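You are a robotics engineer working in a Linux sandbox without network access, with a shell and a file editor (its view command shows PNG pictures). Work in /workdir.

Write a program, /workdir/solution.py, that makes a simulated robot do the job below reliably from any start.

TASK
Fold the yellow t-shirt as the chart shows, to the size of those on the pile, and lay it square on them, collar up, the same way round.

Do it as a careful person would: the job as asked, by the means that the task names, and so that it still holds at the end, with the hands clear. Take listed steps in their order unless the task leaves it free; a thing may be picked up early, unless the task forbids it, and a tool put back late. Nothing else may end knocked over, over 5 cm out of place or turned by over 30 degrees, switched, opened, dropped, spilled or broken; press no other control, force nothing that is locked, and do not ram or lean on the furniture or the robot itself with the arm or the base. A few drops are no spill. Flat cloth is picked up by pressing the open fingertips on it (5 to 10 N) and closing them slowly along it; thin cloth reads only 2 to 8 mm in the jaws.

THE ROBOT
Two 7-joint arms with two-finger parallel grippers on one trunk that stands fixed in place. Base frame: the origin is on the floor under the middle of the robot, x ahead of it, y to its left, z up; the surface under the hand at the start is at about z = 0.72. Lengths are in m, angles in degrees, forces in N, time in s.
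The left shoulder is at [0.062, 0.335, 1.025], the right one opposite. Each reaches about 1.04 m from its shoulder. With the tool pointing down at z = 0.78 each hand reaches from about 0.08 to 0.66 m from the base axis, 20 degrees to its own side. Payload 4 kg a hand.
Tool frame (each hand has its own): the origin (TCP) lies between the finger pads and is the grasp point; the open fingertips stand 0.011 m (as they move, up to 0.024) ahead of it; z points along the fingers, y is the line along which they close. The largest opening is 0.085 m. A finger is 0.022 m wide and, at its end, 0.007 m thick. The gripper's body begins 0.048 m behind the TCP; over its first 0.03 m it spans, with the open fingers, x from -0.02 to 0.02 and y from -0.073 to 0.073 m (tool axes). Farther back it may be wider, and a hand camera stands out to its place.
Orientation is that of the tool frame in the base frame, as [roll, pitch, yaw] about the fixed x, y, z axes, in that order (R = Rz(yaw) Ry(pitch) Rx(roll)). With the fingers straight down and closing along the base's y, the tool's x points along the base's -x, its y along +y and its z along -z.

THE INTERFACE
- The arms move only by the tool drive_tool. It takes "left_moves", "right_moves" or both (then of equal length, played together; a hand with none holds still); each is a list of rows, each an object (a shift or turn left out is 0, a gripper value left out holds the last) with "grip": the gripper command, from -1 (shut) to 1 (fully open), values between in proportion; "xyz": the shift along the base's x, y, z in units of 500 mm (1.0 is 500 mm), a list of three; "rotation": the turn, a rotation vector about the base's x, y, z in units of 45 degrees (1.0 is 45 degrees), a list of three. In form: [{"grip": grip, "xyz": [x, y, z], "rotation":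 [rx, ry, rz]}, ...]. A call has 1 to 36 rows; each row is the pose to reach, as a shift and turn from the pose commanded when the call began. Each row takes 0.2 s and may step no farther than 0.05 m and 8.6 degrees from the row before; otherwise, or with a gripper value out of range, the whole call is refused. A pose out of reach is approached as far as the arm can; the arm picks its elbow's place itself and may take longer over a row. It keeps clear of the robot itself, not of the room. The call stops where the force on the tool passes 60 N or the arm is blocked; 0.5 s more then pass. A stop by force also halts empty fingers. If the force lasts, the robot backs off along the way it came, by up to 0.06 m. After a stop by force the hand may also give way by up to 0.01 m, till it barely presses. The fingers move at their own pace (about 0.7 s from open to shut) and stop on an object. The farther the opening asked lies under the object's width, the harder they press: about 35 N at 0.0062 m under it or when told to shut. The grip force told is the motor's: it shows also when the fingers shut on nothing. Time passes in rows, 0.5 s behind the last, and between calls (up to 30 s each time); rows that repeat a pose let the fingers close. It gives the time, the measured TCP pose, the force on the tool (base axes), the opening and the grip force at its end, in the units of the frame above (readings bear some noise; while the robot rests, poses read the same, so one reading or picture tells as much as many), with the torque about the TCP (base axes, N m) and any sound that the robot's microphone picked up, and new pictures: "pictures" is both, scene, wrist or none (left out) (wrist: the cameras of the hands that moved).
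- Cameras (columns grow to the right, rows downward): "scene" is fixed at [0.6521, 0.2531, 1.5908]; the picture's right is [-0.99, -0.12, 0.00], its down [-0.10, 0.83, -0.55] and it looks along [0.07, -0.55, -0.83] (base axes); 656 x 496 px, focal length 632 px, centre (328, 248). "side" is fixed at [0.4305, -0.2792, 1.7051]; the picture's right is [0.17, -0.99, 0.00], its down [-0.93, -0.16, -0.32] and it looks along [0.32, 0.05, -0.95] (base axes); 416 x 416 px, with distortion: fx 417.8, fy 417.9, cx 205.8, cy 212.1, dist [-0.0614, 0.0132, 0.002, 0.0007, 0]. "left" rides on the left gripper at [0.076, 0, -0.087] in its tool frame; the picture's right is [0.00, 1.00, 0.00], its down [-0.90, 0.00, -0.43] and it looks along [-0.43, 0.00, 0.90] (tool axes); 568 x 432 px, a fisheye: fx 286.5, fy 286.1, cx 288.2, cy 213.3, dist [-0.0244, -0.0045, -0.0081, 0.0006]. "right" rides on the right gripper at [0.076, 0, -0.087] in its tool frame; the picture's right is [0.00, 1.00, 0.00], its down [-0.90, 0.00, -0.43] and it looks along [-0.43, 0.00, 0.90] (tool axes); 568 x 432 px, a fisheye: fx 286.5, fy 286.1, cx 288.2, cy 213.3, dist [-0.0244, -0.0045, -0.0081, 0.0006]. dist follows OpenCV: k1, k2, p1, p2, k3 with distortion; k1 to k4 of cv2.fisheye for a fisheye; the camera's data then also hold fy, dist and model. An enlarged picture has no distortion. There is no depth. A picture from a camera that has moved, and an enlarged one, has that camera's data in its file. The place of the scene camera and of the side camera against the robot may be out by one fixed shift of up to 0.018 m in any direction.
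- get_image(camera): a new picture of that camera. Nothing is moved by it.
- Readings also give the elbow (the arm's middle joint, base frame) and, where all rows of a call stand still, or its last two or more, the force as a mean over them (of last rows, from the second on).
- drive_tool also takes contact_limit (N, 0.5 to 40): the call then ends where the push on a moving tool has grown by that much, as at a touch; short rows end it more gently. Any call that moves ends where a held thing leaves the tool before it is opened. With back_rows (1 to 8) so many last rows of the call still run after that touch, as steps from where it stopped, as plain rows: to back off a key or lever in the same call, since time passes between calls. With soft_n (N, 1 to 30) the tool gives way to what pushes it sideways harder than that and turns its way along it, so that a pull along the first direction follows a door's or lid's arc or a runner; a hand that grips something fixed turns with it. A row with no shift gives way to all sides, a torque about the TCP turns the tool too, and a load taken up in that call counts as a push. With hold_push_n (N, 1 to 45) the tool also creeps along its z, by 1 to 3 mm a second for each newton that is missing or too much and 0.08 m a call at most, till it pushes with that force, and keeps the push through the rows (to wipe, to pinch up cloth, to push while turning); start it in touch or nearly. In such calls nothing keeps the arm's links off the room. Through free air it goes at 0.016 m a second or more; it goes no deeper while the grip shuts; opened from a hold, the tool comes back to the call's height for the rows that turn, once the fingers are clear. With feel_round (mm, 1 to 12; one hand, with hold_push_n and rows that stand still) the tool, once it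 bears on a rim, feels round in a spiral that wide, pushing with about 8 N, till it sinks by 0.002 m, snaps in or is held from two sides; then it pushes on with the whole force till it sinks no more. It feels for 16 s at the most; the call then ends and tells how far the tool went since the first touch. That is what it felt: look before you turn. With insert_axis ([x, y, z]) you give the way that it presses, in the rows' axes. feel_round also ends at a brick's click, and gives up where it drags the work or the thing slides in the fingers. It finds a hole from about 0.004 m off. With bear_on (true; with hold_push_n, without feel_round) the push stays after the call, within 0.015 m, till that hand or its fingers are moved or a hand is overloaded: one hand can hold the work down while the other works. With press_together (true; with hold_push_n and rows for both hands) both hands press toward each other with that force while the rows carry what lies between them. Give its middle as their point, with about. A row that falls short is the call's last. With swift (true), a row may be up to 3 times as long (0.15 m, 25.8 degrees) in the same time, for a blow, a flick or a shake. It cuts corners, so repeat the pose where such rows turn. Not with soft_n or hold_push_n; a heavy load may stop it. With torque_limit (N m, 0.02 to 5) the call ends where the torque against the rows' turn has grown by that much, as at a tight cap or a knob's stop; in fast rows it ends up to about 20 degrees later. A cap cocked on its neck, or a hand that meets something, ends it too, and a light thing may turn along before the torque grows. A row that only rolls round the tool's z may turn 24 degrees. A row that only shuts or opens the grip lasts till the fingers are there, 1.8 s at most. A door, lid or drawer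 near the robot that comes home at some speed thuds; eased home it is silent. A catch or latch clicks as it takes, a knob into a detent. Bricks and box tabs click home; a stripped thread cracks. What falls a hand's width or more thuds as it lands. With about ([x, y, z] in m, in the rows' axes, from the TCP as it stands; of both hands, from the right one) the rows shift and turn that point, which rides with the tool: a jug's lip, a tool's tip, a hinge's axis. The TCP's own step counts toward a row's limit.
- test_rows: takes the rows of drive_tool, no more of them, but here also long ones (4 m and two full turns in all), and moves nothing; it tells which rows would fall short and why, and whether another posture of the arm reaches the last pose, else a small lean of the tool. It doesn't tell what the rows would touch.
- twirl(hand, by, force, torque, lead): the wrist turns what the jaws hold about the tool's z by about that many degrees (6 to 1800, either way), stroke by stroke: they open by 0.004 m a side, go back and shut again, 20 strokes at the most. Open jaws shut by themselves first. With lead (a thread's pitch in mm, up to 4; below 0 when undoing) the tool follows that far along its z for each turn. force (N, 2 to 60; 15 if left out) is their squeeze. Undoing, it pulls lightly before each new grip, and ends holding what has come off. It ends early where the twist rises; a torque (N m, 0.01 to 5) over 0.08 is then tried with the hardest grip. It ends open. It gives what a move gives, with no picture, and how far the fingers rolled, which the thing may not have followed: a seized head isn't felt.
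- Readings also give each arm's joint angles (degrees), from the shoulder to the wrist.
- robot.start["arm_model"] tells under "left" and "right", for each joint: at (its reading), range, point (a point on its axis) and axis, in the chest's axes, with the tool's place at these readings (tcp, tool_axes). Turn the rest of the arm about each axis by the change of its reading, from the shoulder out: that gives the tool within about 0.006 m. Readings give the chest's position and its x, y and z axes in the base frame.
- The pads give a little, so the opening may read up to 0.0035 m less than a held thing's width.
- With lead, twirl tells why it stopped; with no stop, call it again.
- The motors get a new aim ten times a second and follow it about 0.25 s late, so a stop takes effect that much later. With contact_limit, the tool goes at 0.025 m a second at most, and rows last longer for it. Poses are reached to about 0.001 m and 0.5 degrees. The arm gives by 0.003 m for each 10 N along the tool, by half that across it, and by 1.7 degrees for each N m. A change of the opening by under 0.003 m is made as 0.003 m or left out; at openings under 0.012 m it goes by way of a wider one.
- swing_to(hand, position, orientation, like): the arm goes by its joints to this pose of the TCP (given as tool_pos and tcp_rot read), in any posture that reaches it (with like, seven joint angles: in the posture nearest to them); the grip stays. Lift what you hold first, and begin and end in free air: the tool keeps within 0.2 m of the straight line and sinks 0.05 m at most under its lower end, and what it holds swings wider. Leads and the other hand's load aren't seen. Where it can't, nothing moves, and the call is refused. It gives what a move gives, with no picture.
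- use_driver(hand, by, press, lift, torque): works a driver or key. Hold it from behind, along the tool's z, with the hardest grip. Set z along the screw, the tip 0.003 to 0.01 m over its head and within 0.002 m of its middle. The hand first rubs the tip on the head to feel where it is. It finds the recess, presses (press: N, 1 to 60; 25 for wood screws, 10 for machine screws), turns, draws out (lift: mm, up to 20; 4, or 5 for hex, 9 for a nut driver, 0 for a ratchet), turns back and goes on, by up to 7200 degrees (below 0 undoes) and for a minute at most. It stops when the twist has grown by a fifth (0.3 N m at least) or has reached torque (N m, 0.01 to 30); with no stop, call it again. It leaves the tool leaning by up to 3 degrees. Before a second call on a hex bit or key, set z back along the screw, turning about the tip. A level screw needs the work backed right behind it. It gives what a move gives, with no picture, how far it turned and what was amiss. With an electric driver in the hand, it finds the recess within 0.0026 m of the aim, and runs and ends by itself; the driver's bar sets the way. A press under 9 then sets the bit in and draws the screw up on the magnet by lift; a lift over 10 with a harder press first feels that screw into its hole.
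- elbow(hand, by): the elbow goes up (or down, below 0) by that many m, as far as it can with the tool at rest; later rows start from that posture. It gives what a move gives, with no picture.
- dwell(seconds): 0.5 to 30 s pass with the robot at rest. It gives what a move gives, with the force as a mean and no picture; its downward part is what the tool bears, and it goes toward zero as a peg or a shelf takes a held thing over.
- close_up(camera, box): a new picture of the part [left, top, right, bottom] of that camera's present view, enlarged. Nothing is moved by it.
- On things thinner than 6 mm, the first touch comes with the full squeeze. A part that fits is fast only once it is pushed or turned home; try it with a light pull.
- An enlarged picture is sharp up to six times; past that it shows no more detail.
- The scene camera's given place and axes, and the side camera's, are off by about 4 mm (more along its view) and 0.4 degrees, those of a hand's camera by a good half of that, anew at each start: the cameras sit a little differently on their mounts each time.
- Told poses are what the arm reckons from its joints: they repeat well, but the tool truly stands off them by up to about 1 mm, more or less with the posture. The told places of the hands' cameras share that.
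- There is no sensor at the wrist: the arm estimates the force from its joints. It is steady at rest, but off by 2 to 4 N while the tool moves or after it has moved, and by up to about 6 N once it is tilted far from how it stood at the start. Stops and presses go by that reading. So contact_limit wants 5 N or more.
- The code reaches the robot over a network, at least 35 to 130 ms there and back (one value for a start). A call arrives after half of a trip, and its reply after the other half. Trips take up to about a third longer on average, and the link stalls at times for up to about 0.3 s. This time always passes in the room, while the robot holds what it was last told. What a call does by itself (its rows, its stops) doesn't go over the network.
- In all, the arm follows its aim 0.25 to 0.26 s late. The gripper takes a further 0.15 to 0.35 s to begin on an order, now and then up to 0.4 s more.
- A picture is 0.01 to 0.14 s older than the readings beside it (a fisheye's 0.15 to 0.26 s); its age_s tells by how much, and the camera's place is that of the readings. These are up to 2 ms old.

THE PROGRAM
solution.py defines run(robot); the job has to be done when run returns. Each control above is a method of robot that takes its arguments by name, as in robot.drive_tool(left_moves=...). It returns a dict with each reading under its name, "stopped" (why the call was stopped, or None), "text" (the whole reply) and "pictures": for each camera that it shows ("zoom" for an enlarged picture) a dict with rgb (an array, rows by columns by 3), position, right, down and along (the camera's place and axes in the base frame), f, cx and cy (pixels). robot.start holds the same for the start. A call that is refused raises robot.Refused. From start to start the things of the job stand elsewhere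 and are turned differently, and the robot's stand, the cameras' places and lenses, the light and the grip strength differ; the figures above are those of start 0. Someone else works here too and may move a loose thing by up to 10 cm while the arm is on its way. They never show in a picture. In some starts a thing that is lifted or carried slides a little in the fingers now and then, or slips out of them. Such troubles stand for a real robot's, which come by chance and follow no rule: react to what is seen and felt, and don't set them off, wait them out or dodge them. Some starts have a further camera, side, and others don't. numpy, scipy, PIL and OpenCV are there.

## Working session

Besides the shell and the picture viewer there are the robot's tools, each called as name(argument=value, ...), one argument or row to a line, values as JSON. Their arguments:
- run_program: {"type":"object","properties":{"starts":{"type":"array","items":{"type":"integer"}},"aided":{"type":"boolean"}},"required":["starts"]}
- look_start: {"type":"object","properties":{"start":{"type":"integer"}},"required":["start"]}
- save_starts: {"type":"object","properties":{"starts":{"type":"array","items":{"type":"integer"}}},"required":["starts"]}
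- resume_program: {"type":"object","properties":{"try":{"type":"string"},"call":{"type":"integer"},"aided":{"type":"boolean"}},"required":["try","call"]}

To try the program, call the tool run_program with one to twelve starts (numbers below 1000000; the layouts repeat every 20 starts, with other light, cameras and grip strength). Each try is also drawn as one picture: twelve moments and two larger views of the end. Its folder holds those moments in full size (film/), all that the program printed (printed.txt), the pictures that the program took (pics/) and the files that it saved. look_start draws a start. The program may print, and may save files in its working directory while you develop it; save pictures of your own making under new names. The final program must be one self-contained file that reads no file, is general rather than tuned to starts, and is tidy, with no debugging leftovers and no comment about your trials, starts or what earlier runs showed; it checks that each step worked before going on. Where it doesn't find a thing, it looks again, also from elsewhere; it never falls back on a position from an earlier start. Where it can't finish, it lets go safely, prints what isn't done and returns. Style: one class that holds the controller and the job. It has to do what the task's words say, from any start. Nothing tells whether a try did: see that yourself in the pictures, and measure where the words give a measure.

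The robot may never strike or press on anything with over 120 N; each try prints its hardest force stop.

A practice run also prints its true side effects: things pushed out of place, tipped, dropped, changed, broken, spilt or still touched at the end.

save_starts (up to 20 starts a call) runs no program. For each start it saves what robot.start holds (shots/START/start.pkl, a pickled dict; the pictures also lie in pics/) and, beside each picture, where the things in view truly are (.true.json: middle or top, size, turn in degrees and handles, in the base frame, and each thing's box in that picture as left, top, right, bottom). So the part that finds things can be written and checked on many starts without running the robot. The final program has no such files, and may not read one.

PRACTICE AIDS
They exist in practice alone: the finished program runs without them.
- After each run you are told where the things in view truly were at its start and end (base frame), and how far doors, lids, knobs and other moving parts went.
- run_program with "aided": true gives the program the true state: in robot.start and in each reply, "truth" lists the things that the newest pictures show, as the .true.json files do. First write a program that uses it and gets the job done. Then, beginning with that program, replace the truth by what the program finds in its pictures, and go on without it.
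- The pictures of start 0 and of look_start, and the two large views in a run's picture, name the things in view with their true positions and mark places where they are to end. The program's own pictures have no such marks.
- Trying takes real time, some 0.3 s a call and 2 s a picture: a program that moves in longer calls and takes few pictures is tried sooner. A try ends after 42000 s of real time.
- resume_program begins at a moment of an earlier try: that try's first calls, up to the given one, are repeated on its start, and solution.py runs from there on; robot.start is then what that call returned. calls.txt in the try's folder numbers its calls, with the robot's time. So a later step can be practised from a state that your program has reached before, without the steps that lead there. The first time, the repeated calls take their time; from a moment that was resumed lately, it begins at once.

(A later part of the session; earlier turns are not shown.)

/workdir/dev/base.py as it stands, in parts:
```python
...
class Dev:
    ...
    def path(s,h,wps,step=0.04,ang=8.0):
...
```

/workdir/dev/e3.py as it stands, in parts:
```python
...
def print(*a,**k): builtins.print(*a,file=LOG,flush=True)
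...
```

```bash
cd /workdir; cat dev/e3.py; cat dev/stub.py; cat dev/mont.py; cat dev/short.py; cat dev/mk.sh
```

```text
LOG=open('log.txt','w')
import builtins
def print(*a,**k): builtins.print(*a,file=LOG,flush=True)
def wrap(a): return (a+180)%360-180
def ang(v): return math.degrees(math.atan2(v[1],v[0]))
def P(xy,z): return np.array([xy[0],xy[1],z])
def orient(h,xy,close,t0=0):
    hs=[ang(close)+90,ang(close)-90]; b=bearing(h,xy)
    hh=min(hs,key=lambda a:abs(wrap(a-b)))
    R0=aim(hh,0)
    for t in range(t0,66,2):
        R=aim(hh,t)
        if wrist(h,P(xy,0.72)-R.apply([0,0,0.024]),R)<0.695: break
    return R
def tcp(xy,R,w,dz): return P(xy,0.72+abs(R.apply([1,0,0])[2])*0.011+dz)-R.apply([0,0,1])*tip(w)
def multi(d,W,step=0.04,tag='',**kw):
    if len(W)==2: return d.go2(W['left'],W['right'],step=step,tag=tag,**kw)
    (h,w),=W.items(); return d.go(h,*w,step=step,tag=tag,**kw)
def truth(d,cam):
    o=d.r.get_image(camera=cam); T=[t for t in o['truth'] if 'lies_open' in t]
    T=T[0] if T else None; print('TRUTH',cam,T); return T
def pinch(d,G,style,dz,w):
    """G: hand -> (xy,R,shift)"""
    for att in range(2):
        multi(d,{h:[(tcp(xy,R,w,0.08),R,gw(w)),(tcp(xy,R,w,0.015),R,gw(w)),(tcp(xy,R,w,dz),R,gw(w),2)] for h,(xy,R,sh) in G.items()},0.048,'down')
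        if style==0:
            tr={h:[(tcp(xy+sh*min(1,k/2),R,0,dz)+[0,0,0.0012*(k%2)],R,-1) for k in range(1,5)] for h,(xy,R,sh) in G.items()}
        else:
            n=4
            tr={h:[(tcp(xy+sh*min(1,k/n),R,w*max(0,1-k/n),dz)+R.apply([0.0015*(k%2),0,0])*[1,1,0],R,gw(w*max(0,1-k/n))) for k in range(1,n+3)] for h,(xy,R,sh) in G.items()}
        d.rows(tr,'shut')
        if all(d.last[h+'_grip_width']>0.0012 for h in G): return True
        print('MISS'); style=1; dz-=0.002; w=0.045
        multi(d,{h:[(d.p[h]+[0,0,0.03],None,gw(w),3)] for h in G},tag='again')
    return False
def look(d,h,xy,zoom=False):
    o='left' if h=='right' else 'right'; s=1 if o=='left' else -1
    W={h:[(d.p[h]+[0,0,0.1],None,0.5),campose([xy[0]-0.16,xy[1],1.2],0,10)+(1.0,)],o:[(d.p[o]+[0,0,0.1 if d.p[o][2]<0.95 else 0],None,0.5),([0.5,xy[1]+s*0.36,1.08],aim(0,25),1.0)]}
    multi(d,W,0.049,'look'); joints(d); T=truth(d,h)
    if zoom:
        d.r.close_up(camera=h,box=[134,10,434,260])
    return T
def fold(d,G,Q,style,dz,w,apex,n=None):
    pinch(d,G,style,dz,w)
    W={}
    for h,(xy,R,sh) in G.items():
        q=Q[h]; xy=xy+sh; L=np.linalg.norm(q-xy); n=max(5,int(L/0.028)+2); W[h]=[]
        R1=R if wrist(h,tcp(q,R,0,0),R)<0.7 else orient(h,q,R.apply([0,1,0]))
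        sl=Slerp([0,1],Rot.concatenate([R,R1]))
        for k in range(1,n+1):
            a=math.pi*k/n; f=0.5*(k/n)+0.5*(1-math.cos(a))/2
            W[h].append((tcp(xy+(q-xy)*f,sl(f),0,0.010*k/n+apex*math.sin(a)),sl(f),-1))
        W[h]+=[(tcp(q,R1,0,0.010+0.0015*k),R1,gw(0.03)) for k in range(1,4)]+[(tcp(q,R1,0,0.04),R1,gw(0.03)),(tcp(q,R1,0,0.08),R1,gw(0.03))]
    m=max(len(t) for t in W.values())
    d.rows(W,'fold'); 
def run(robot):
    v=start_no()//20; print('WALL',time.strftime('%H:%M:%S'),v)
    d=Dev(robot); T=shirt(robot.start); pile=max([t for t in robot.start['truth'] if t['name'].startswith('folded')] or [dict(centre=[0.645,-0.344,0.751],yaw=-88)],key=lambda t:t['centre'][2])
    style=v%2; dz=[0.001,0.001,0.003,0.003,0.001,0.001,0.002,0.002][v]; w=[0.04,0.04,0.04,0.04,0.03,0.03,0.03,0.03][v]
    unwind(d); Z=np.zeros(2)
    if v<2:
        R=aim(0,0); ww=[0.0,0.04][v]
        d.go('left',(tcp([0.58,0.33],R,ww,0.03),R,gw(ww)))
        for z in (0.006,0.003,0.0,-0.003,-0.006): d.go('left',(tcp([0.58,0.33],R,ww,z),R,gw(ww),2),tag='touch %.3f cmd %.4f'%(z,tcp([0,0],R,ww,z)[2]))
        d.go('left',(d.p['left']+[0,0,0.15],))
    neck=np.array(T['neck'][:2])+[0.002,-0.008]; slv=np.array(T['corners'][3][:2])+[-0.010,0.010]
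    pinch(d,{'left':(neck,aim(0,10),Z),'right':(slv,fit('right',P(slv,0.74),20),Z)},style,dz,0.045)
    yc=0.08; s=0.115
    def pair(x,z,t,g=None,s_=None): return [([x,yc+k*(s_ or s),z],aim(0,t),g) for k in(1,-1)]
    def seq(*ps,step=0.045,tag='',**kw): return d.go2([p[0] for p in ps],[p[1] for p in ps],step=step,tag=tag,**kw)
    seq(pair(0.72,0.92,25,None,0.11),pair(0.80,1.13,45),pair(0.79,1.06,45),pair(0.53,0.77,12),pair(0.525,0.765,12,gw(0.04)),pair(0.52,0.768,12,gw(0.04)),pair(0.515,0.772,12,gw(0.04)),tag='lay1')
    T=look(d,'left',[0.66,yc],True)
    H=sorted([np.array(p[:2]) for p in T['own_corners'][:2]],key=lambda p:-p[1]); e=unit(H[0]-H[1]); nrm=np.array([e[1],-e[0]])
    if np.linalg.norm(H[0]-H[1])<0.15 or nrm[0]<0.5: return
    gl=H[0]-e*0.016-nrm*0.014; gr=H[1]+e*0.016-nrm*0.014
    pinch(d,{'left':(gl,orient('left',gl,e),Z),'right':(gr,orient('right',gr,e),Z)},style,dz,w)
    s=np.linalg.norm(gl-gr)/2-0.01
    seq(pair(0.72,0.92,30),pair(0.62,1.18,45),tag='lift')
    seq(pair(0.62,1.18,45,None,s+0.04),contact_limit=5,tag='stretch')
    s=(d.last['left_tool_pos'][1]-d.last['right_tool_pos'][1])/2-0.004; print('S',s)
    truth(d,'scene')
    end=lambda x,k,t:[pair(x,0.752,t),pair(x+k*0.002,0.752,t,gw(0.03)),pair(x+k*0.004,0.753,t,gw(0.03)),pair(x+k*0.012,0.756,t,gw(0.03)),pair(x+k*0.03,0.78,t,gw(0.03))]
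    if v in(0,1,4): seq(pair(0.43,1.17,25),pair(0.43,1.03,20),pair(0.60,0.86,25),pair(0.80,0.77,36),*end(0.90,1,42),tag='lay2 edge')
    elif v in(2,5,6): seq(pair(0.48,1.17,30),pair(0.52,1.10,30),pair(0.84,0.79,40),*end(0.90,1,42),tag='lay2 away')
    else: seq(pair(0.90,1.17,70),pair(0.90,1.09,62),pair(0.56,0.78,14),*end(0.51,-1,12),tag='lay2 toward')
    T=look(d,'left',[0.70,yc],True)
    if T['lies_open']<0.6: return
    if v in(3,7):
        N=np.array(T['neck'][:2]); a=unit(N-np.mean(T['own_corners'][:2],0)[:2]); e=np.array([-a[1],a[0]]); k=0.13 if v==3 else 0.10
        gl=N+e*k-a*0.02; gr=N-e*k-a*0.02
        pinch(d,{'left':(gl,orient('left',gl,e),Z),'right':(gr,orient('right',gr,e),Z)},style,dz,w)
        s=k-0.014
        seq(pair(0.80,0.92,40),pair(0.86,1.18,70),pair(0.90,1.16,70),pair(0.90,1.09,62),pair(0.57,0.78,14),*end(0.52,-1,12),tag='lay3 toward')
        T=look(d,'left',[0.70,yc],True)
        if T['lies_open']<0.6: return
    H=[np.array(p[:2]) for p in T['own_corners'][:2]]; S=[np.array(p[:2]) for p in T['own_corners'][2:]]; N=np.array(T['neck'][:2])
    o=(H[0]+H[1])/2; a=unit(N-o); b=np.array([-a[1],a[0]])
    if b[1]<0: b=-b
    for sg,h in((1,'left'),(-1,'right')):
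        Hh=max([np.array(p[:2]) for p in T['own_corners'][:2]],key=lambda p:sg*p@b); Ss=max([np.array(p[:2]) for p in T['own_corners'][2:]],key=lambda p:sg*p@b)
        mirror=lambda p:p-2*b*((p-o)@b-sg*0.088)
        ps=Ss-sg*b*0.025-a*0.025; ph=Hh-sg*b*0.012+a*0.03
        jobs=[(ps,0.075),(ph,0.035)]
        if v in(1,5,7): jobs=jobs[::-1]
        for i,(p,apex) in enumerate(jobs):
            if i:
                T=look(d,h,[0.70,yc])
                if apex<0.05:
                    H2=max([np.array(x[:2]) for x in T['own_corners'][:2]],key=lambda x:sg*x@b); q=mirror(p); p=p+H2-Hh
                else:
                    S2=max([np.array(x[:2]) for x in T['own_corners'][2:]],key=lambda x:sg*x@b); q=mirror(p); p=p+S2-Ss
            else: q=mirror(p)
            fold(d,{h:(p,orient(h,p,b),Z)},{h:q},style,dz,w,apex)
        T=look(d,h,[0.70,yc])
    top=N+a*0.02
    if v in(0,2,3,5):
        G={h:(o+a*0.015+sg*b*0.065,) for h,sg in(('left',1),('right',-1))}
        G={h:(g[0],aim(ang(b)-90-sg*12,38 if g[0][0]>0.7 else 10),Z) for (h,g),sg in zip(G.items(),(1,-1))}
        G={h:(xy,Rot.from_rotvec(np.append(b*0+[1,0],0)*math.radians(-sg*0))*R,z) for (h,(xy,R,z)),sg in zip(G.items(),(1,-1))}
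        G={h:(xy+sg*b*0.012,R,z) for (h,(xy,R,z)),sg in zip(G.items(),(1,-1))}
        fold(d,G,{h:top-a*0.015+sg*b*0.077 for h,sg in(('left',1),('right',-1))},style,dz+0.001,w,0.12)
    else:
        p=o+a*0.015; fold(d,{'left':(p,orient('left',p,b),Z)},{'left':top-a*0.015},style,dz,w,0.12)
    T=look(d,'right',[0.66,yc],True)
    if a[0]>0: return
    N=np.array(T['neck'][:2]); p=N-a*0.008; R=aim(ang(a)-90,0)
    pinch(d,{'right':(p,R,Z)},1,0.003,0.07)
    c=np.array(pile['centre'][:2]); u=hd(pile['yaw']+90)[:2]; R=Rot.from_euler('y',-14,degrees=True)*aim(pile['yaw']+180,0)
    d.go('right',(P(p-a*0.05,0.84),),(P(p-a*0.06+[0,-0.05],0.99),),(P(c-u*0.14,1.02),R),tag='carry'); truth(d,'scene'); truth(d,'side')
    d.go('right',(P(c-u*0.115,0.97),),(P(c+u*0.075,0.80),),(P(c+u*0.08,0.798),None,gw(0.035),3),(P(c+u*0.14,0.805),None,None,3),step=0.03,tag='place')
    look(d,'right',c+[0.06,0],True)
    print('WALL',time.strftime('%H:%M:%S'))
import sys,os,pickle,numpy as np,math,json
from scipy.spatial.transform import Rotation as Rot
sys.path.insert(0,'/workdir')
class Stub:
    class Refused(Exception): pass
    def __init__(s):
        s.start=pickle.load(open('/workdir/shots/7/start.pkl','rb')); s.start['truth']=json.load(open('/workdir/shots/7/pics/000_scene.true.json'))['things']
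        s.o=dict(s.start); s.k=0
    def drive_tool(s,**a):
        n=0
        for h in('left','right'):
            if h+'_moves' not in a: continue
            p=np.array(s.o[h+'_tool_pos']); R=Rot.from_euler('xyz',s.o[h+'_tcp_rot'],degrees=True); lp,lr=p,R
            for r in a[h+'_moves']:
                q=p+np.array(r['xyz'])*0.5; Q=Rot.from_rotvec(np.array(r['rotation'])*math.pi/4)*R
                rv=(lr.inv()*Q).as_rotvec(); lim=24 if np.linalg.norm(rv[:2])<1e-3 else 8.6
                assert np.linalg.norm(q-lp)<=0.05 and np.degrees(np.linalg.norm(rv))<=lim,(np.linalg.norm(q-lp),np.degrees(rv)); assert -1<=r['grip']<=1
                w=np.linalg.norm(q-0.3094*Q.apply([0,0,1])-[0.06,0.33 if h=='left' else -0.33,1.025])
                if w>0.72: print('far',h,q.round(3),round(w,3))
                lp,lr=q,Q
            s.o[h+'_tool_pos']=lp.round(4).tolist(); s.o[h+'_tcp_rot']=lr.as_euler('xyz',degrees=True).round(2).tolist(); s.o[h+'_grip_width']=0.004; n=len(a[h+'_moves'])
        s.o['clock']+=0.6+0.2*n; return dict(s.o)
    def get_image(s,camera):
        s.k+=1
        if s.k<=2: T=dict(own_corners=[[0.739,-0.07,0],[0.80,0.19,0]],lies_open=.5)
        elif s.flip and s.k<4: T=dict(own_corners=[[0.5,-0.06,0],[0.5,0.22,0],[0.86,0.31,0],[0.86,-0.15,0]],neck=[0.9,0.08,0],lies_open=.9)
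        else: T=dict(own_corners=[[0.91,-0.06,0],[0.91,0.22,0],[0.55,0.31,0],[0.55,-0.15,0]],neck=[0.5,0.08,0],lies_open=.9)
        return dict(truth=[T])
    def close_up(s,**k): pass
for v in range(8):
    os.makedirs(f'/tmp/x_start{7+20*v}',exist_ok=True); os.chdir(f'/tmp/x_start{7+20*v}')
    import solution; r=Stub(); r.flip=v in(3,7); solution.run(r); print(v,r.o['clock'])
import sys,glob,cv2,numpy as np,os
def mont(files,out,cols=4,w=480,labels=None):
    ims=[]
    for i,f in enumerate(files):
        im=cv2.imread(f) if isinstance(f,str) else f
        h=int(w*0.78); s=min(w/im.shape[1],h/im.shape[0]); im=cv2.resize(im,None,fx=s,fy=s,interpolation=cv2.INTER_AREA if s<1 else cv2.INTER_CUBIC)
        c=np.zeros((h,w,3),np.uint8); c[:min(h,im.shape[0]),:min(w,im.shape[1])]=im[:h,:w]
        t=labels[i] if labels else f.replace('runs/','').replace('/pics','').replace('.png','')
        cv2.putText(c,t,(3,14),0,0.45,(0,0,0),3); cv2.putText(c,t,(3,14),0,0.45,(255,255,255),1); ims.append(c)
    while len(ims)%cols: ims.append(np.zeros_like(ims[0]))
    cv2.imwrite(out,np.vstack([np.hstack(ims[i:i+cols]) for i in range(0,len(ims),cols)]))
if __name__=='__main__':
    mont(sys.argv[4:],sys.argv[1],int(sys.argv[2]),int(sys.argv[3]))
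import sys,re
for l in open(sys.argv[1]):
    l=l.rstrip()
    if l.startswith(('   J','left_','right_','chest','clock','touch')): continue
    if l.startswith('TRUTH'):
        m=re.search(r"'own_corners.*",l); print('   ',m.group(0).replace("'",'').replace(' ','').replace('0.','.') if m else l); continue
    l=re.sub(r' r\[[^]]*\]','',l).replace('stop None ','').replace('left','L').replace('right','R').replace(', ',',').replace(' rows','r')
    l=re.sub(r'0\.(\d\d\d)\d',r'.\1',l)
    print(l[:200])
#!/bin/bash
cat /workdir/dev/base.py "$@" > /workdir/solution.py
```

```bash
cd /workdir; ls runs/007_start7 runs/007_start7/pics runs/007_start7/film; for s in 7 27 87; do echo == $s; python dev/short.py runs/007_start$s/log.txt | head -50; done
```

```text
runs/007_start7:
calls.txt
film
film.png
log.txt
pics
printed.txt
solution.py

runs/007_start7/film:
00_0s.png
01_11s.png
02_27s.png
03_36s.png
04_49s.png
05_59s.png
06_67s.png
07_81s.png
08_94s.png
09_108s.png
10_120s.png
11_130s.png

runs/007_start7/pics:
000_left.json
000_left.png
000_right.json
000_right.png
000_scene.json
000_scene.png
000_side.json
000_side.png
016_left.json
016_left.png
017_zoom.json
017_zoom.png
024_scene.json
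024_scene.png
029_left.json
029_left.png
030_zoom.json
030_zoom.png
036_left.json
036_left.png
043_left.json
043_left.png
050_right.json
050_right.png
060_right.json
060_right.png
067_right.json
067_right.png
068_zoom.json
068_zoom.png
073_scene.json
073_scene.png
074_side.json
074_side.png
078_right.json
078_right.png
079_zoom.json
079_zoom.png
== 7
WALL 01:13:04 0
unwind [7r 10.2s] t=2.8 | L p[0.51,.187,.988] F[-0.1,0.7,0.2] w.085 gf0.0 | R p[.500,-.211,1.0245] F[-1.2,1.3,-1.0] w.085 gf0.0
go [7r 8.5s] t=4.9 | L p[.579,.330,.774] F[0.4,-0.3,0.3] w0.0 gf32.9
go [4r 6.6s] t=11.1 | L p[.579,.330,.889] F[0.8,0.0,0.7] w0.0 gf31.8
down [12r 70.5s] t=14.1 | L p[.674,0.139,.747] F[-1.1,0.0,4.5] w.045 gf0.5 | R p[.730,-.063,.746] F[-2.4,0.8,3.3] w.045 gf1.2
shut [4r 96.2s] t=15.4 | L p[.674,.137,0.749] F[-2.6,-3.4,3.9] w0.006 gf4.4 | R p[.729,-.062,.749] F[-0.6,2.8,2.6] w.002 gf39.5
lay1 [24r 295.5s] t=20.8 | L p[.514,0.195,0.772] F[0.3,-0.7,0.2] w.040 gf0.1 | R p[.514,-.035,.772] F[-0.9,1.5,-2.9] w0.04 gf0.0
look [10r 49.3s] t=23.5 | L p[.487,.079,1.0854] F[-0.6,-0.7,-1.1] w.085 gf0.0 | R p[.500,-.280,1.0796] F[-0.7,1.7,-2.2] w.085 gf0.1
    own_corners:[[.747,-.034,.721],[.8,.113,.722],[.653,.19,.727],[.552,-.054,.732]],lies_open:.58,neck:[.529,.188,.744]}
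down [14r 41.1s] t=27.4 | L p[.779,.108,.747] F[-0.4,3.5,3.8] w.040 gf0.0 | R p[.735,-.015,.746] F[-1.3,-3.1,1.7] w0.04 gf0.0
shut [4r 58.2s] t=28.7 | L p[.776,.102,.750] F[-4.1,-0.3,3.5] w.006 gf39.8 | R p[.734,-.011,.747] F[2.1,1.5,-1.8] w0.004 gf40.0
lift [12r 226.6s] t=34.4 | L p[.622,.140,1.1816] F[-1.1,9.6,2.3] w.006 gf39.7 | R p[.621,.019,1.1785] F[1.0,-7.2,-7.2] w0.004 gf39.7
stretch [1r 43.7s] t=35.8 stop stopped in row 1 (L hand): the force on the tool changed by as much as was asked; the commanded pose now lies on the row's line,as far along as the tool got | L p[.619,.
S .0569999999999999
    own_corners:[[.656,.019,1.165],[.656,.153,1.151],[.608,.201,.93],[.606,-.032,.865]],lies_open:.19,neck:[.603,.133,.817]}
lay2 edge [27r 302.3s] t=44.1 | L p[.912,.146,.754] F[-1.2,7.2,-1.4] w0.03 gf0.2 | R p[0.914,.013,0.755] F[0.5,-4.3,-1.2] w.029 gf0.1
look [15r 37.5s] t=49.1 | L p[.527,.071,1.0873] F[-0.9,-0.9,0.0] w0.084 gf0.0 | R p[.493,-.271,1.079] F[-1.8,2.8,-3.5] w.085 gf0.0
    own_corners:[[.952,.02,.722],[.941,.164,.722],[.659,.203,.734],[.64,-.083,.735]],lies_open:.63,neck:[.56,.122,.742]}
down [11r 26.3s] t=51.9 | L p[.681,.166,.748] F[-2.7,-0.5,3.6] w.040 gf0.2
shut [4r 75.6s] t=54.2 | L p[.683,.175,.749] F[-0.5,-0.8,8.4] w0.006 gf15.2
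fold [10r 72.4s] t=56.8 | L p[.685,.225,.822] F[0.2,0.1,-0.5] w.030 gf0.1
look [9r 9.1s] t=59.2 | L p[0.528,.080,1.0822] F[-1.1,-1.9,1.4] w.084 gf0.1 | R p[.500,-.280,1.0804] F[-2.1,1.1,-2.5] w.085 gf0.0
    own_corners:[[.952,.02,.722],[.94,.164,.722],[.67,.265,.723],[.636,-.078,.734]],lies_open:.68,neck:[.577,.148,.74]}
down [14r 25.4s] t=62.6 | L p[.898,.155,0.747] F[-2.2,1.1,5.4] w.040 gf1.2
shut [4r 32.8s] t=64.0 | L p[.897,0.156,.748] F[-0.6,-1.2,4.2] w.006 gf22.1
fold [10r 61.5s] t=66.7 | L p[.901,.212,.823] F[-0.4,0.6,0.4] w0.03 gf0.0
look [12r 8.8s] t=69.9 | L p[.528,.080,1.0822] F[-0.5,-1.9,-0.3] w.085 gf0.1 | R p[.500,-.280,1.0806] F[0.0,1.2,-1.4] w.083 gf0.1
    own_corners:[[.971,.076,.721],[.944,.23,.722],[.673,.266,.722],[.68,-.061,.734]],lies_open:.67,neck:[.583,.144,.743]}
down [13r 18.1s] t=73.5 | R p[.706,-0.038,.745] F[-2.5,1.2,1.5] w.040 gf0.1
shut [4r 27.6s] t=74.9 | R p[.705,-0.038,.747] F[-1.6,0.2,1.6] w.003 gf20.8
fold [11r 127.9s] t=80.8 | R p[.708,.070,0.787] F[-1.9,1.7,-2.9] w.003 gf39.7
look [11r 37.9s] t=83.3 | L p[.524,0.125,1.0811] F[-2.8,-1.0,0.4] w.067 gf0.1 | R p[.697,.070,.899] F[-0.4,2.7,-1.5] w.066 gf0.0
    own_corners:[[.974,.064,.721],[.945,.229,.722],[.673,.266,.722],[.715,.065,.749]],lies_open:.62,neck:[.578,.151,.74]}
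down [10r 6.4s] t=85.8 | R p[.924,.079,.781] F[-0.7,2.8,-3.3] w.039 gf0.0
shut [4r 9.4s] t=87.0 | R p[.921,.077,.757] F[0.4,3.0,-4.5] w0.0 gf31.8
MISS
again [3r 5.8s] t=88.2 | R p[.920,.077,.786] F[-1.7,2.4,-3.3] w.045 gf0.1
down [5r 6.2s] t=89.3 | R p[.919,.074,.753] F[1.1,3.1,-4.6] w.045 gf0.0
shut [6r 5.1s] t=90.6 | R p[.924,.078,.773] F[-0.5,1.4,-3.5] w.033 gf0.1
fold [12r 11.1s] t=93.8 | R p[.906,-.079,.820] F[-0.8,3.3,-3.7] w0.03 gf0.1
look [13r 11.0s] t=97.8 | L p[.500,.439,1.0806] F[0.4,-2.1,0.7] w.085 gf0.0 | R p[.528,.079,1.0846] F[-1.4,2.7,-2.8] w.085 gf0.1
    own_corners:[[.974,.064,.721],[.945,.229,.722],[.673,.266,.722],[.715,.065,.749]],lies_open:.62,neck:[.578,.151,.74]}
down [16r 21.4s] t=101.9 | L p[.925,.173,.747] F[1.3,-1.2,0.0] w0.04 gf0.1 | R p[.911,.013,0.746] F[0.0,2.3,-1.8] w.040 gf0.1
shut [4r 23.3s] t=103.2 | L p[.923,.174,.748] F[1.2,-0.5,-0.3] w0.002 gf6.8 | R p[.910,0.014,.748] F[0.1,2.2,-1.4] w0.002 gf39.7
fold [20r 80.0s] t=108.4 | L p[.546,.203,.827] F[-0.4,-0.7,-0.4] w0.03 gf0.0 | R p[.534,.043,.825] F[-0.5,2.2,-1.1] w0.03 gf0.1
look [9r 9.9s] t=111.5 | L p[.499,.439,1.0805] F[-0.3,0.3,-0.6] w.085 gf0.0 | R p[.488,.079,1.0847] F[-1.0,2.7,-2.6] w.085 gf0.1
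    own_corners:[[.602,.018,.745],[.648,.134,.74],[.663,.279,.722],[.648,.056,.741]],lies_open:.3,neck:[.56,.159,.734]}
down [16r 19.8s] t=115.4 | R p[0.569,.158,.741] F[-0.9,-0.2,3.7] w0.072 gf1.2
shut [6r 69.3s] t=118.4 | R p[.570,.157,.750] F[1.3,1.9,5.7] w.006 gf21.4
carry [19r 32.8s] t=119.8 | R p[.605,.154,.818] F[0.1,-0.1,-2.1] w.006 gf20.7
== 27
WALL 01:12:18 1
unwind [7r 9.2s] t=2.8 | L p[.427,.168,1.0714] F[-1.1,0.2,-0.5] w.085 gf0.1 | R p[.482,-.249,1.0753] F[1.5,-0.1,0.4] w.085 gf0.0
go [10r 11.2s] t=5.5 | L p[.579,.330,.771] F[1.1,-0.3,0.2] w.039 gf0.0
go [4r 6.6s] t=12.0 | L p[.579,.329,.886] F[-0.7,-0.6,-0.7] w.039 gf0.1
down [13r 71.0s] t=15.2 | L p[.674,0.139,.746] F[0.1,0.8,7.2] w.046 gf0.8 | R p[.729,-.063,.747] F[0.2,-0.5,4.2] w.045 gf0.8
shut [6r 146.1s] t=17.0 | L p[.674,0.138,.749] F[2.2,-1.8,4.2] w.005 gf5.6 | R p[.729,-.061,.749] F[2.4,0.9,4.2] w.003 gf12.4
lay1 [24r 308.8s] t=22.4 | L p[0.515,.194,.771] F[3.4,0.0,-0.8] w.040 gf0.0 | R p[0.515,-.035,.772] F[-0.9,0.4,0.3] w.040 gf0.0
look [10r 35.3s] t=25.5 | L p[.488,.079,1.0853] F[-0.5,-0.4,-0.1] w.085 gf0.1 | R p[.499,-.280,1.0801] F[0.5,-0.3,0.5] w.085 gf0.1
    own_corners:[[.722,-.026,.721],[.802,.109,.722],[.652,.164,.726],[.533,-.048,.721]],lies_open:.53,neck:[.54,.193,.748]}
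down [14r 40.7s] t=29.7 | L p[.780,.109,.747] F[0.7,5.0,6.3] w.040 gf0.2 | R p[.714,-.006,.746] F[-1.3,-5.7,6.4] w.040 gf0.7
shut [6r 64.3s] t=31.5 | L p[.778,.104,.749] F[0.8,1.6,4.2] w.004 gf39.6 | R p[0.714,-.001,.748] F[0.0,-1.6,3.5] w.004 gf13.4
lift [12r 258.2s] t=38.4 | L p[.622,.141,1.1801] F[4.2,12.2,2.3] w.004 gf39.5 | R p[.620,.019,1.1787] F[-2.5,-12.1,-2.1] w.004 gf12.0
stretch [1r 41.5s] t=40.0 stop stopped in row 1 (L hand): the force on the tool changed by as much as was asked; the commanded pose now lies on the row's line,as far along as the tool got | L p[.618,.
S .0589999999999999
    own_corners:[[.662,.021,1.146],[.674,.159,1.143],[.633,.206,.946],[.642,-.038,.877]],lies_open:.21,neck:[.59,.101,.816]}
lay2 edge [27r 268.6s] t=46.7 | L p[.930,.144,.776] F[-2.4,4.7,-1.1] w.030 gf0.0 | R p[.915,.013,.758] F[2.3,-5.8,2.8] w0.03 gf0.1
look [15r 43.4s] t=52.2 | L p[.530,.081,1.0859] F[0.3,0.5,0.5] w.083 gf0.1 | R p[.497,-0.275,1.0801] F[0.2,-0.3,0.7] w0.084 gf0.1
    own_corners:[[.925,-.004,.726],[.955,.152,.722],[.712,.222,.731],[.638,-.053,.728]],lies_open:.63,neck:[.57,.078,.742]}
down [14r 25.2s] t=55.9 | L p[.913,.142,.746] F[2.3,-0.5,3.2] w.040 gf0.5
shut [6r 175.0s] t=63.7 | L p[.911,.142,.748] F[0.5,-1.3,2.8] w0.006 gf23.7
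fold [10r 57.9s] t=66.5 | L p[.911,0.186,.826] F[2.6,-0.6,1.5] w0.03 gf0.2
look [12r 8.4s] t=69.7 | L p[.529,.081,1.0864] F[1.4,-0.8,0.8] w.082 gf0.1 | R p[.497,-.275,1.0803] F[0.8,-0.2,1.8] w.083 gf0.1
    own_corners:[[.945,.043,.725],[.958,.196,.722],[.713,.228,.731],[.668,-.05,.728]],lies_open:.63,neck:[.585,.074,.742]}
down [12r 23.3s] t=73.0 | L p[.740,.204,.746] F[-2.0,0.9,4.8] w.040 gf0.2
shut [6r 46.9s] t=74.8 | L p[.740,.203,.748] F[1.7,0.3,2.9] w.003 gf39.7
fold [10r 58.9s] t=77.4 | L p[.736,.132,.825] F[0.8,-1.0,-1.1] w.030 gf0.0
look [9r 12.3s] t=81.1 | L p[0.531,.081,1.0858] F[-0.2,0.2,0.5] w.085 gf0.0 | R p[.497,-.275,1.0804] F[0.1,0.2,1.1] w.085 gf0.1
    own_corners:[[.945,.043,.725],[.956,.196,.722],[.711,.17,.726],[.669,-.05,.728]],lies_open:.56,neck:[.592,.08,.743]}
down [17r 14.8s] t=87.1 | R p[.794,-0.023,.885] F[0.2,-0.7,1.8] w.050 gf0.0
== 87
WALL 01:12:19 4
unwind [7r 8.4s] t=2.7 | L p[.520,.152,1.0062] F[1.2,-0.2,0.1] w.085 gf0.1 | R p[.506,-.196,.990] F[-0.2,0.6,2.5] w.085 gf0.0
down [11r 71.3s] t=5.5 | L p[.675,.138,.747] F[0.5,0.7,7.1] w.045 gf0.9 | R p[.729,-.063,.746] F[0.4,0.8,4.8] w.046 gf0.4
shut [4r 124.4s] t=7.0 | L p[.674,.137,.749] F[0.8,-0.4,4.9] w.004 gf12.0 | R p[.728,-.062,.749] F[-2.2,0.9,6.5] w.003 gf21.2
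lay1 [24r 341.4s] t=12.6 | L p[.515,0.195,.772] F[-0.1,-0.3,0.6] w.040 gf0.0 | R p[.514,-.035,.772] F[0.4,1.0,0.1] w.040 gf0.1
look [10r 60.5s] t=15.3 | L p[.488,.079,1.0851] F[0.9,0.4,2.4] w.085 gf0.2 | R p[.499,-.280,1.0798] F[0.7,0.5,0.4] w.085 gf0.1
    own_corners:[[.725,-.04,.722],[.779,.101,.722],[.643,.177,.73],[.527,-.044,.727]],lies_open:.58,neck:[.529,.197,.745]}
down [13r 44.7s] t=19.2 | L p[.760,.099,.749] F[-1.4,7.0,8.3] w.030 gf0.0 | R p[.716,-.023,.747] F[1.3,-7.5,5.1] w.029 gf0.0
shut [4r 75.1s] t=21.1 | L p[.759,.094,.750] F[1.2,3.9,6.6] w.003 gf20.2 | R p[.715,-.020,.747] F[-2.1,-2.8,3.5] w.003 gf21.3
lift [12r 290.6s] t=29.3 | L p[.734,.122,.857] F[2.2,4.6,-1.5] w.003 gf20.5 | R p[.718,.020,.887] F[-0.7,-2.6,5.8] w.003 gf20.9
stretch [8r 156.8s] t=31.5 stop stopped in row 1 (L hand): the force on the tool changed by as much as was asked; the commanded pose now lies on the row's line,as far along as the tool got | L p[.724,
S .048
    own_corners:[[.742,.018,.875],[.759,.12,.784],[.652,.175,.731],[.627,-.048,.738]],lies_open:.41,neck:[.53,.176,.738]}
lay2 edge [32r 233.9s] t=37.6 | L p[.856,.149,.755] F[18.9,14.3,-10.0] w.003 gf20.5 | R p[.864,.031,.770] F[-19.2,-14.1,18.5] w.003 gf20.9
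look [14r 26.5s] t=38.6 | L p[.855,.151,.804] F[12.6,18.1,0.1] w.050 gf0.1 | R p[.866,0.02,.824] F[-9.1,-17.1,2.9] w.053 gf0.1
    own_corners:[[.911,.038,.722],[.853,.132,.724],[.598,.17,.728],[.584,-.05,.73]],lies_open:.62,neck:[.515,.143,.736]}
down [9r 24.2s] t=41.3 | L p[.610,.117,.747] F[-1.2,1.3,7.8] w.029 gf0.8
shut [4r 40.3s] t=42.7 | L p[.619,.140,.747] F[-1.0,-0.1,10.7] w.003 gf8.6
fold [12r 77.4s] t=45.7 | L p[.640,.287,.820] F[0.5,0.1,-0.1] w.029 gf0.1
look [14r 14.9s] t=50.1 | L p[.528,0.081,1.0814] F[1.2,0.1,2.4] w.085 gf0.0 | R p[.500,-.268,1.0804] F[0.3,0.7,1.6] w.084 gf0.0
    own_corners:[[.855,.031,.722],[.842,.139,.723],[.597,.194,.729],[.568,.109,.734]],lies_open:.45,neck:[.551,.249,.722]}
down [12r 26.7s] t=53.2 | L p[.805,.133,.749] F[-0.6,0.1,10.4] w.030 gf0.5
shut [4r 33.5s] t=54.7 | L p[0.805,.132,.749] F[-0.4,-0.1,8.1] w.005 gf5.1
fold [10r 58.5s] t=57.4 | L p[.832,.241,.822] F[0.9,0.8,1.6] w.030 gf0.1
look [11r 10.3s] t=61.3 | L p[.528,.081,1.0814] F[0.9,-0.1,1.0] w.085 gf0.0 | R p[.499,-.280,1.0795] F[0.3,0.4,1.0] w.085 gf0.0
    own_corners:[[.895,.125,.722],[.872,.2,.723],[.622,.19,.73],[.626,.1,.734]],lies_open:.42,neck:[.556,.234,.722]}
down [15r 5.2s] t=63.5 | R p[.589,-.037,0.926] F[-1.6,-1.5,1.4] w.050 gf0.0
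```

View /workdir/start0/pics/000_scene.png

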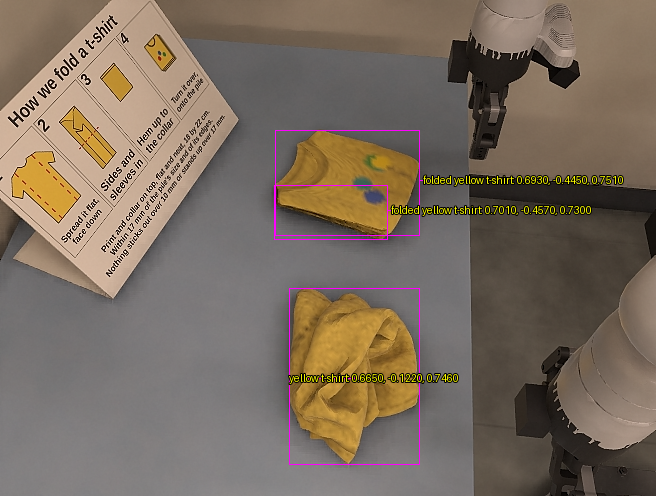

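```bash
cd /workdir; python dev/mont.py /tmp/m1.png 4 480 $(for s in 7 27 47 67 87 107 127 147; do ls runs/007_start$s/pics/*zoom.png | head -2; done); cat runs/007_start27/calls.txt | tail -5; cat runs/007_start27/printed.txt | tail
```

```text
30 74.8 s drive_tool
31 77.4 s drive_tool
32 81.1 s drive_tool
33 81.2 s get_image
34 87.1 s drive_tool
    ~~~~~~^^^^^^^^^^^
  File "solution.py", line 39, in rows
    s.last=s.r.drive_tool(**a,**kw); s.n+=1
           ~~~~~~~~~~~~~~^^^^^^^^^^
    return self._answer()
           ~~~~~~~~~~~~^^
Refused: row 1 steps farther than a row can; nothing moved
```

View /tmp/m1.png

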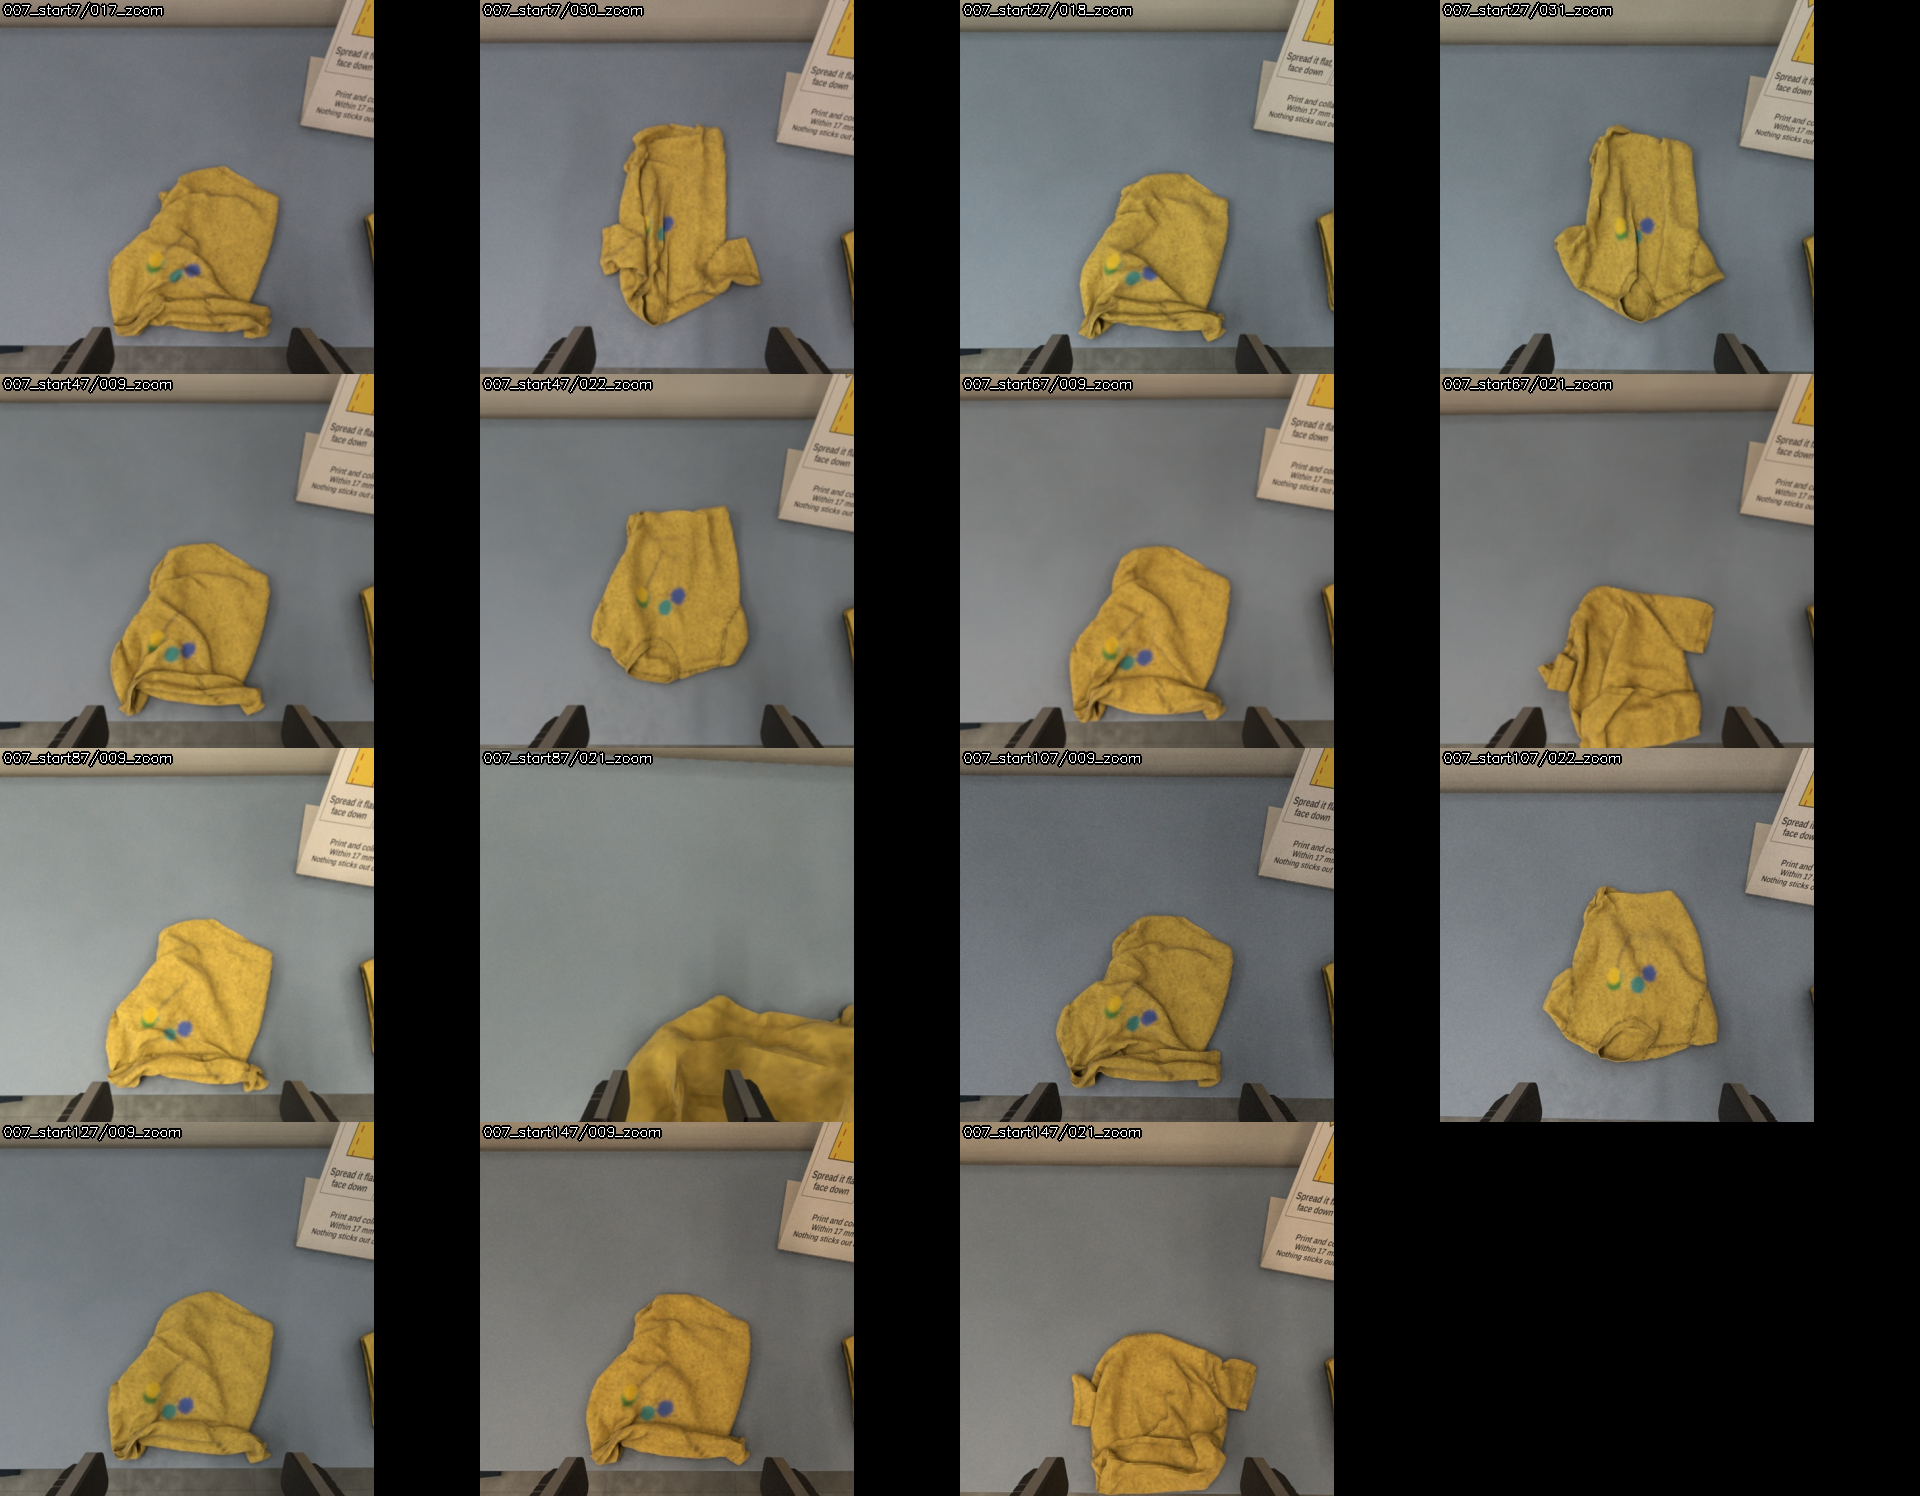

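```bash
cd /workdir; ls runs/004_start9/pics; cat runs/004_start9/pics/*_left.json | head -60; python - <<'E'
import pickle,json
s=pickle.load(open('shots/7/start.pkl','rb'))
print(s.keys()); print(json.dumps(s['arm_model'])[:2500]); print({k:(v if k!='rgb' else v.shape) for k,v in s['pictures']['left'].items()})
E
```

```text
000_left.json
000_left.png
000_right.json
000_right.png
000_scene.json
000_scene.png
000_side.json
000_side.png
003_left.json
003_left.png
004_right.json
004_right.png
005_scene.json
005_scene.png
006_zoom.json
006_zoom.png
{"position": [0.3679, 0.6037, 1.1403], "right": [0.0011, 1.0, -0.0009], "down": [0.9021, -0.0006, 0.4316], "along": [0.4316, -0.0013, -0.9021], "f": 286.5, "cx": 288.2, "cy": 213.3, "fy": 286.1, "dist": [-0.0244, -0.0045, -0.0081, 0.0006], "model": "fisheye", "age_s": 0.222}{"position": [0.5224, 0.6027, 1.2496], "right": [0.581, -0.8139, 0.0024], "down": [-0.7853, -0.5614, -0.261], "along": [0.2137, 0.1498, -0.9654], "f": 286.5, "cx": 288.2, "cy": 213.3, "fy": 286.1, "dist": [-0.0244, -0.0045, -0.0081, 0.0006], "model": "fisheye", "age_s": 0.242}dict_keys(['stopped', 'text', 'clock', 'left_tool_pos', 'left_tcp_rot', 'left_ft_force', 'left_ft_torque', 'left_grip_width', 'left_gripper_force', 'left_joint angles', 'left_elbow', 'right_tool_pos', 'right_tcp_rot', 'right_ft_force', 'right_ft_torque', 'right_grip_width', 'right_gripper_force', 'right_joint angles', 'right_elbow', 'chest position', 'chest axes', 'pictures', 'arm_model'])
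{"left": {"at": [-7.35, 30.3, -39.86, 84.34, 19.81, 72.53, 145.39], "range": [[-175.0, 175.0], [-126.0, 126.0], [-175.0, 175.0], [2.0, 145.0], [-175.0, 175.0], [-117.0, 117.0], [-175.0, 175.0]], "point": [[0.06, 0.33, -0.1284], [0.0593, 0.3353, 0.0], [0.1638, 0.3552, 0.1816], [0.2662, 0.3635, 0.3653], [0.427, 0.2453, 0.3048], [0.51, 0.1877, 0.273], [0.5099, 0.1876, 0.1055]], "axis": [[0.0, 0.0, -1.0], [-0.1279, 0.9918, 0.0], [0.5004, 0.0646, 0.8634], [0.4506, 0.8321, -0.3234], [0.7851, -0.5418, -0.3002], [0.568, 0.8231, -0.0002], [-0.0001, -0.0001, -1.0]], "slides": [false, false, false, false, false, false, false], "tcp": [0.5099, 0.1876, -0.0365], "tool_axes": [[-1.0, 0.0, 0.0001], [0.0, 1.0, -0.0001], [-0.0001, -0.0001, -1.0]]}, "right": {"at": [-21.13, 33.47, -61.72, 82.73, 29.55, 81.15, 139.07], "range": [[-175.0, 175.0], [-126.0, 126.0], [-175.0, 175.0], [2.0, 145.0], [-175.0, 175.0], [-117.0, 117.0], [-175.0, 175.0]], "point": [[0.06, -0.33, -0.1284], [0.0581, -0.335, 0.0], [0.164, -0.3828, 0.1755], [0.2689, -0.4201, 0.3541], [0.421, -0.2805, 0.3252], [0.4999, -0.2117, 0.3089], [0.5001, -0.2117, 0.1414]], "axis": [[0.0, 0.0, 1.0], [0.3606, 0.9327, 0.0], [-0.5144, 0.1988, -0.8342], [-0.5145, 0.7067, 0.4857], [-0.7457, -0.6484, 0.1536], [-0.6564, 0.7544, -0.0019], [-0.0015, 0.0013, 1.0]], "slides": [false, false, false, false, false, false, false], "tcp": [0.5003, -0.2119, -0.0006], "tool_axes": [[-1.0, -0.0016, -0.0015], [-0.0016, 1.0, -0.0013], [0.0015, -0.0013, -1.0]]}}
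{'position': array([0.4342, 0.1878, 1.0749]), 'right': array([-0.001 ,  1.    , -0.0018]), 'down': array([0.9032, 0.0016, 0.4291]), 'along': array([ 0.4291, -0.0012, -0.9032]), 'f': 286.5, 'cx': 288.2, 'cy': 213.3, 'fy': 286.1, 'dist': array([-0.0244, -0.0045, -0.0081,  0.0006]), 'model': 'fisheye', 'age_s': 0.187, 'rgb': (432, 568, 3)}
```

```bash
cd /workdir; cat > dev/cam.py <<'E'
import json,glob,cv2,numpy as np
def load(f):
    j=json.load(open(f.replace('.png','.json'))); j['rgb']=cv2.imread(f)[:,:,::-1].copy(); return j
def project(c,P):
    d=P-np.array(c['position']); x=d@np.array(c['right']); y=d@np.array(c['down']); z=d@np.array(c['along'])
    k=c.get('dist'); fy=c.get('fy',c['f'])
    if k is not None and len(k)==4:
        r=np.hypot(x,y)+1e-9; t=np.arctan2(r,z); s=t*(1+k[0]*t**2+k[1]*t**4+k[2]*t**6+k[3]*t**8)/r; u,v=x*s,y*s; ok=t<1.25
    else:
        ok=z>0.02; z=np.maximum(z,0.02); u,v=x/z,y/z
        if k is not None:
            r2=u*u+v*v; s=1+k[0]*r2+k[1]*r2**2+k[4]*r2**3; ok&=r2<1.2
            u,v=u*s+2*k[2]*u*v+k[3]*(r2+2*u*u),v*s+k[2]*(r2+2*v*v)+2*k[3]*u*v
    return np.where(ok,c['f']*u+c['cx'],-9),np.where(ok,fy*v+c['cy'],-9)
def ortho(c,x0,x1,y0,y1,res=0.002,z=0.72):
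    X,Y=np.meshgrid(np.arange(x1,x0,-res),np.arange(y1,y0,-res),indexing='ij')
    u,v=project(c,np.dstack([X,Y,np.full_like(X,z)]))
    return cv2.remap(c['rgb'],u.astype('f4'),v.astype('f4'),cv2.INTER_LINEAR)
E
python - <<'E'
import sys; sys.path.insert(0,'dev')
from cam import *
ims=[]
for s in (0,3,4,6,9,16,17,18):
    row=[]
    for h in('left','right'):
        f=sorted(glob.glob(f'runs/004_start{s}/pics/*_{h}.png'))[1]
        im=ortho(load(f),-0.1,1.5,-1.3,1.3,0.0055)[:,:,::-1].copy()
        for y in(0.33,-0.33):
            c=(int((1.3-y)/0.0055),int((1.5-0.06)/0.0055)); cv2.circle(im,c,int(0.96/0.0055),(0,0,255),1); cv2.circle(im,c,3,(0,0,255),-1)
        cv2.putText(im,f'{s} {h}',(5,20),0,0.6,(0,255,0),2); row.append(im)
    ims.append(np.hstack(row))
cv2.imwrite('/tmp/m.png',np.vstack([np.hstack(ims[i:i+2]) for i in range(0,8,2)]))
E
```

```text
(no output)
```

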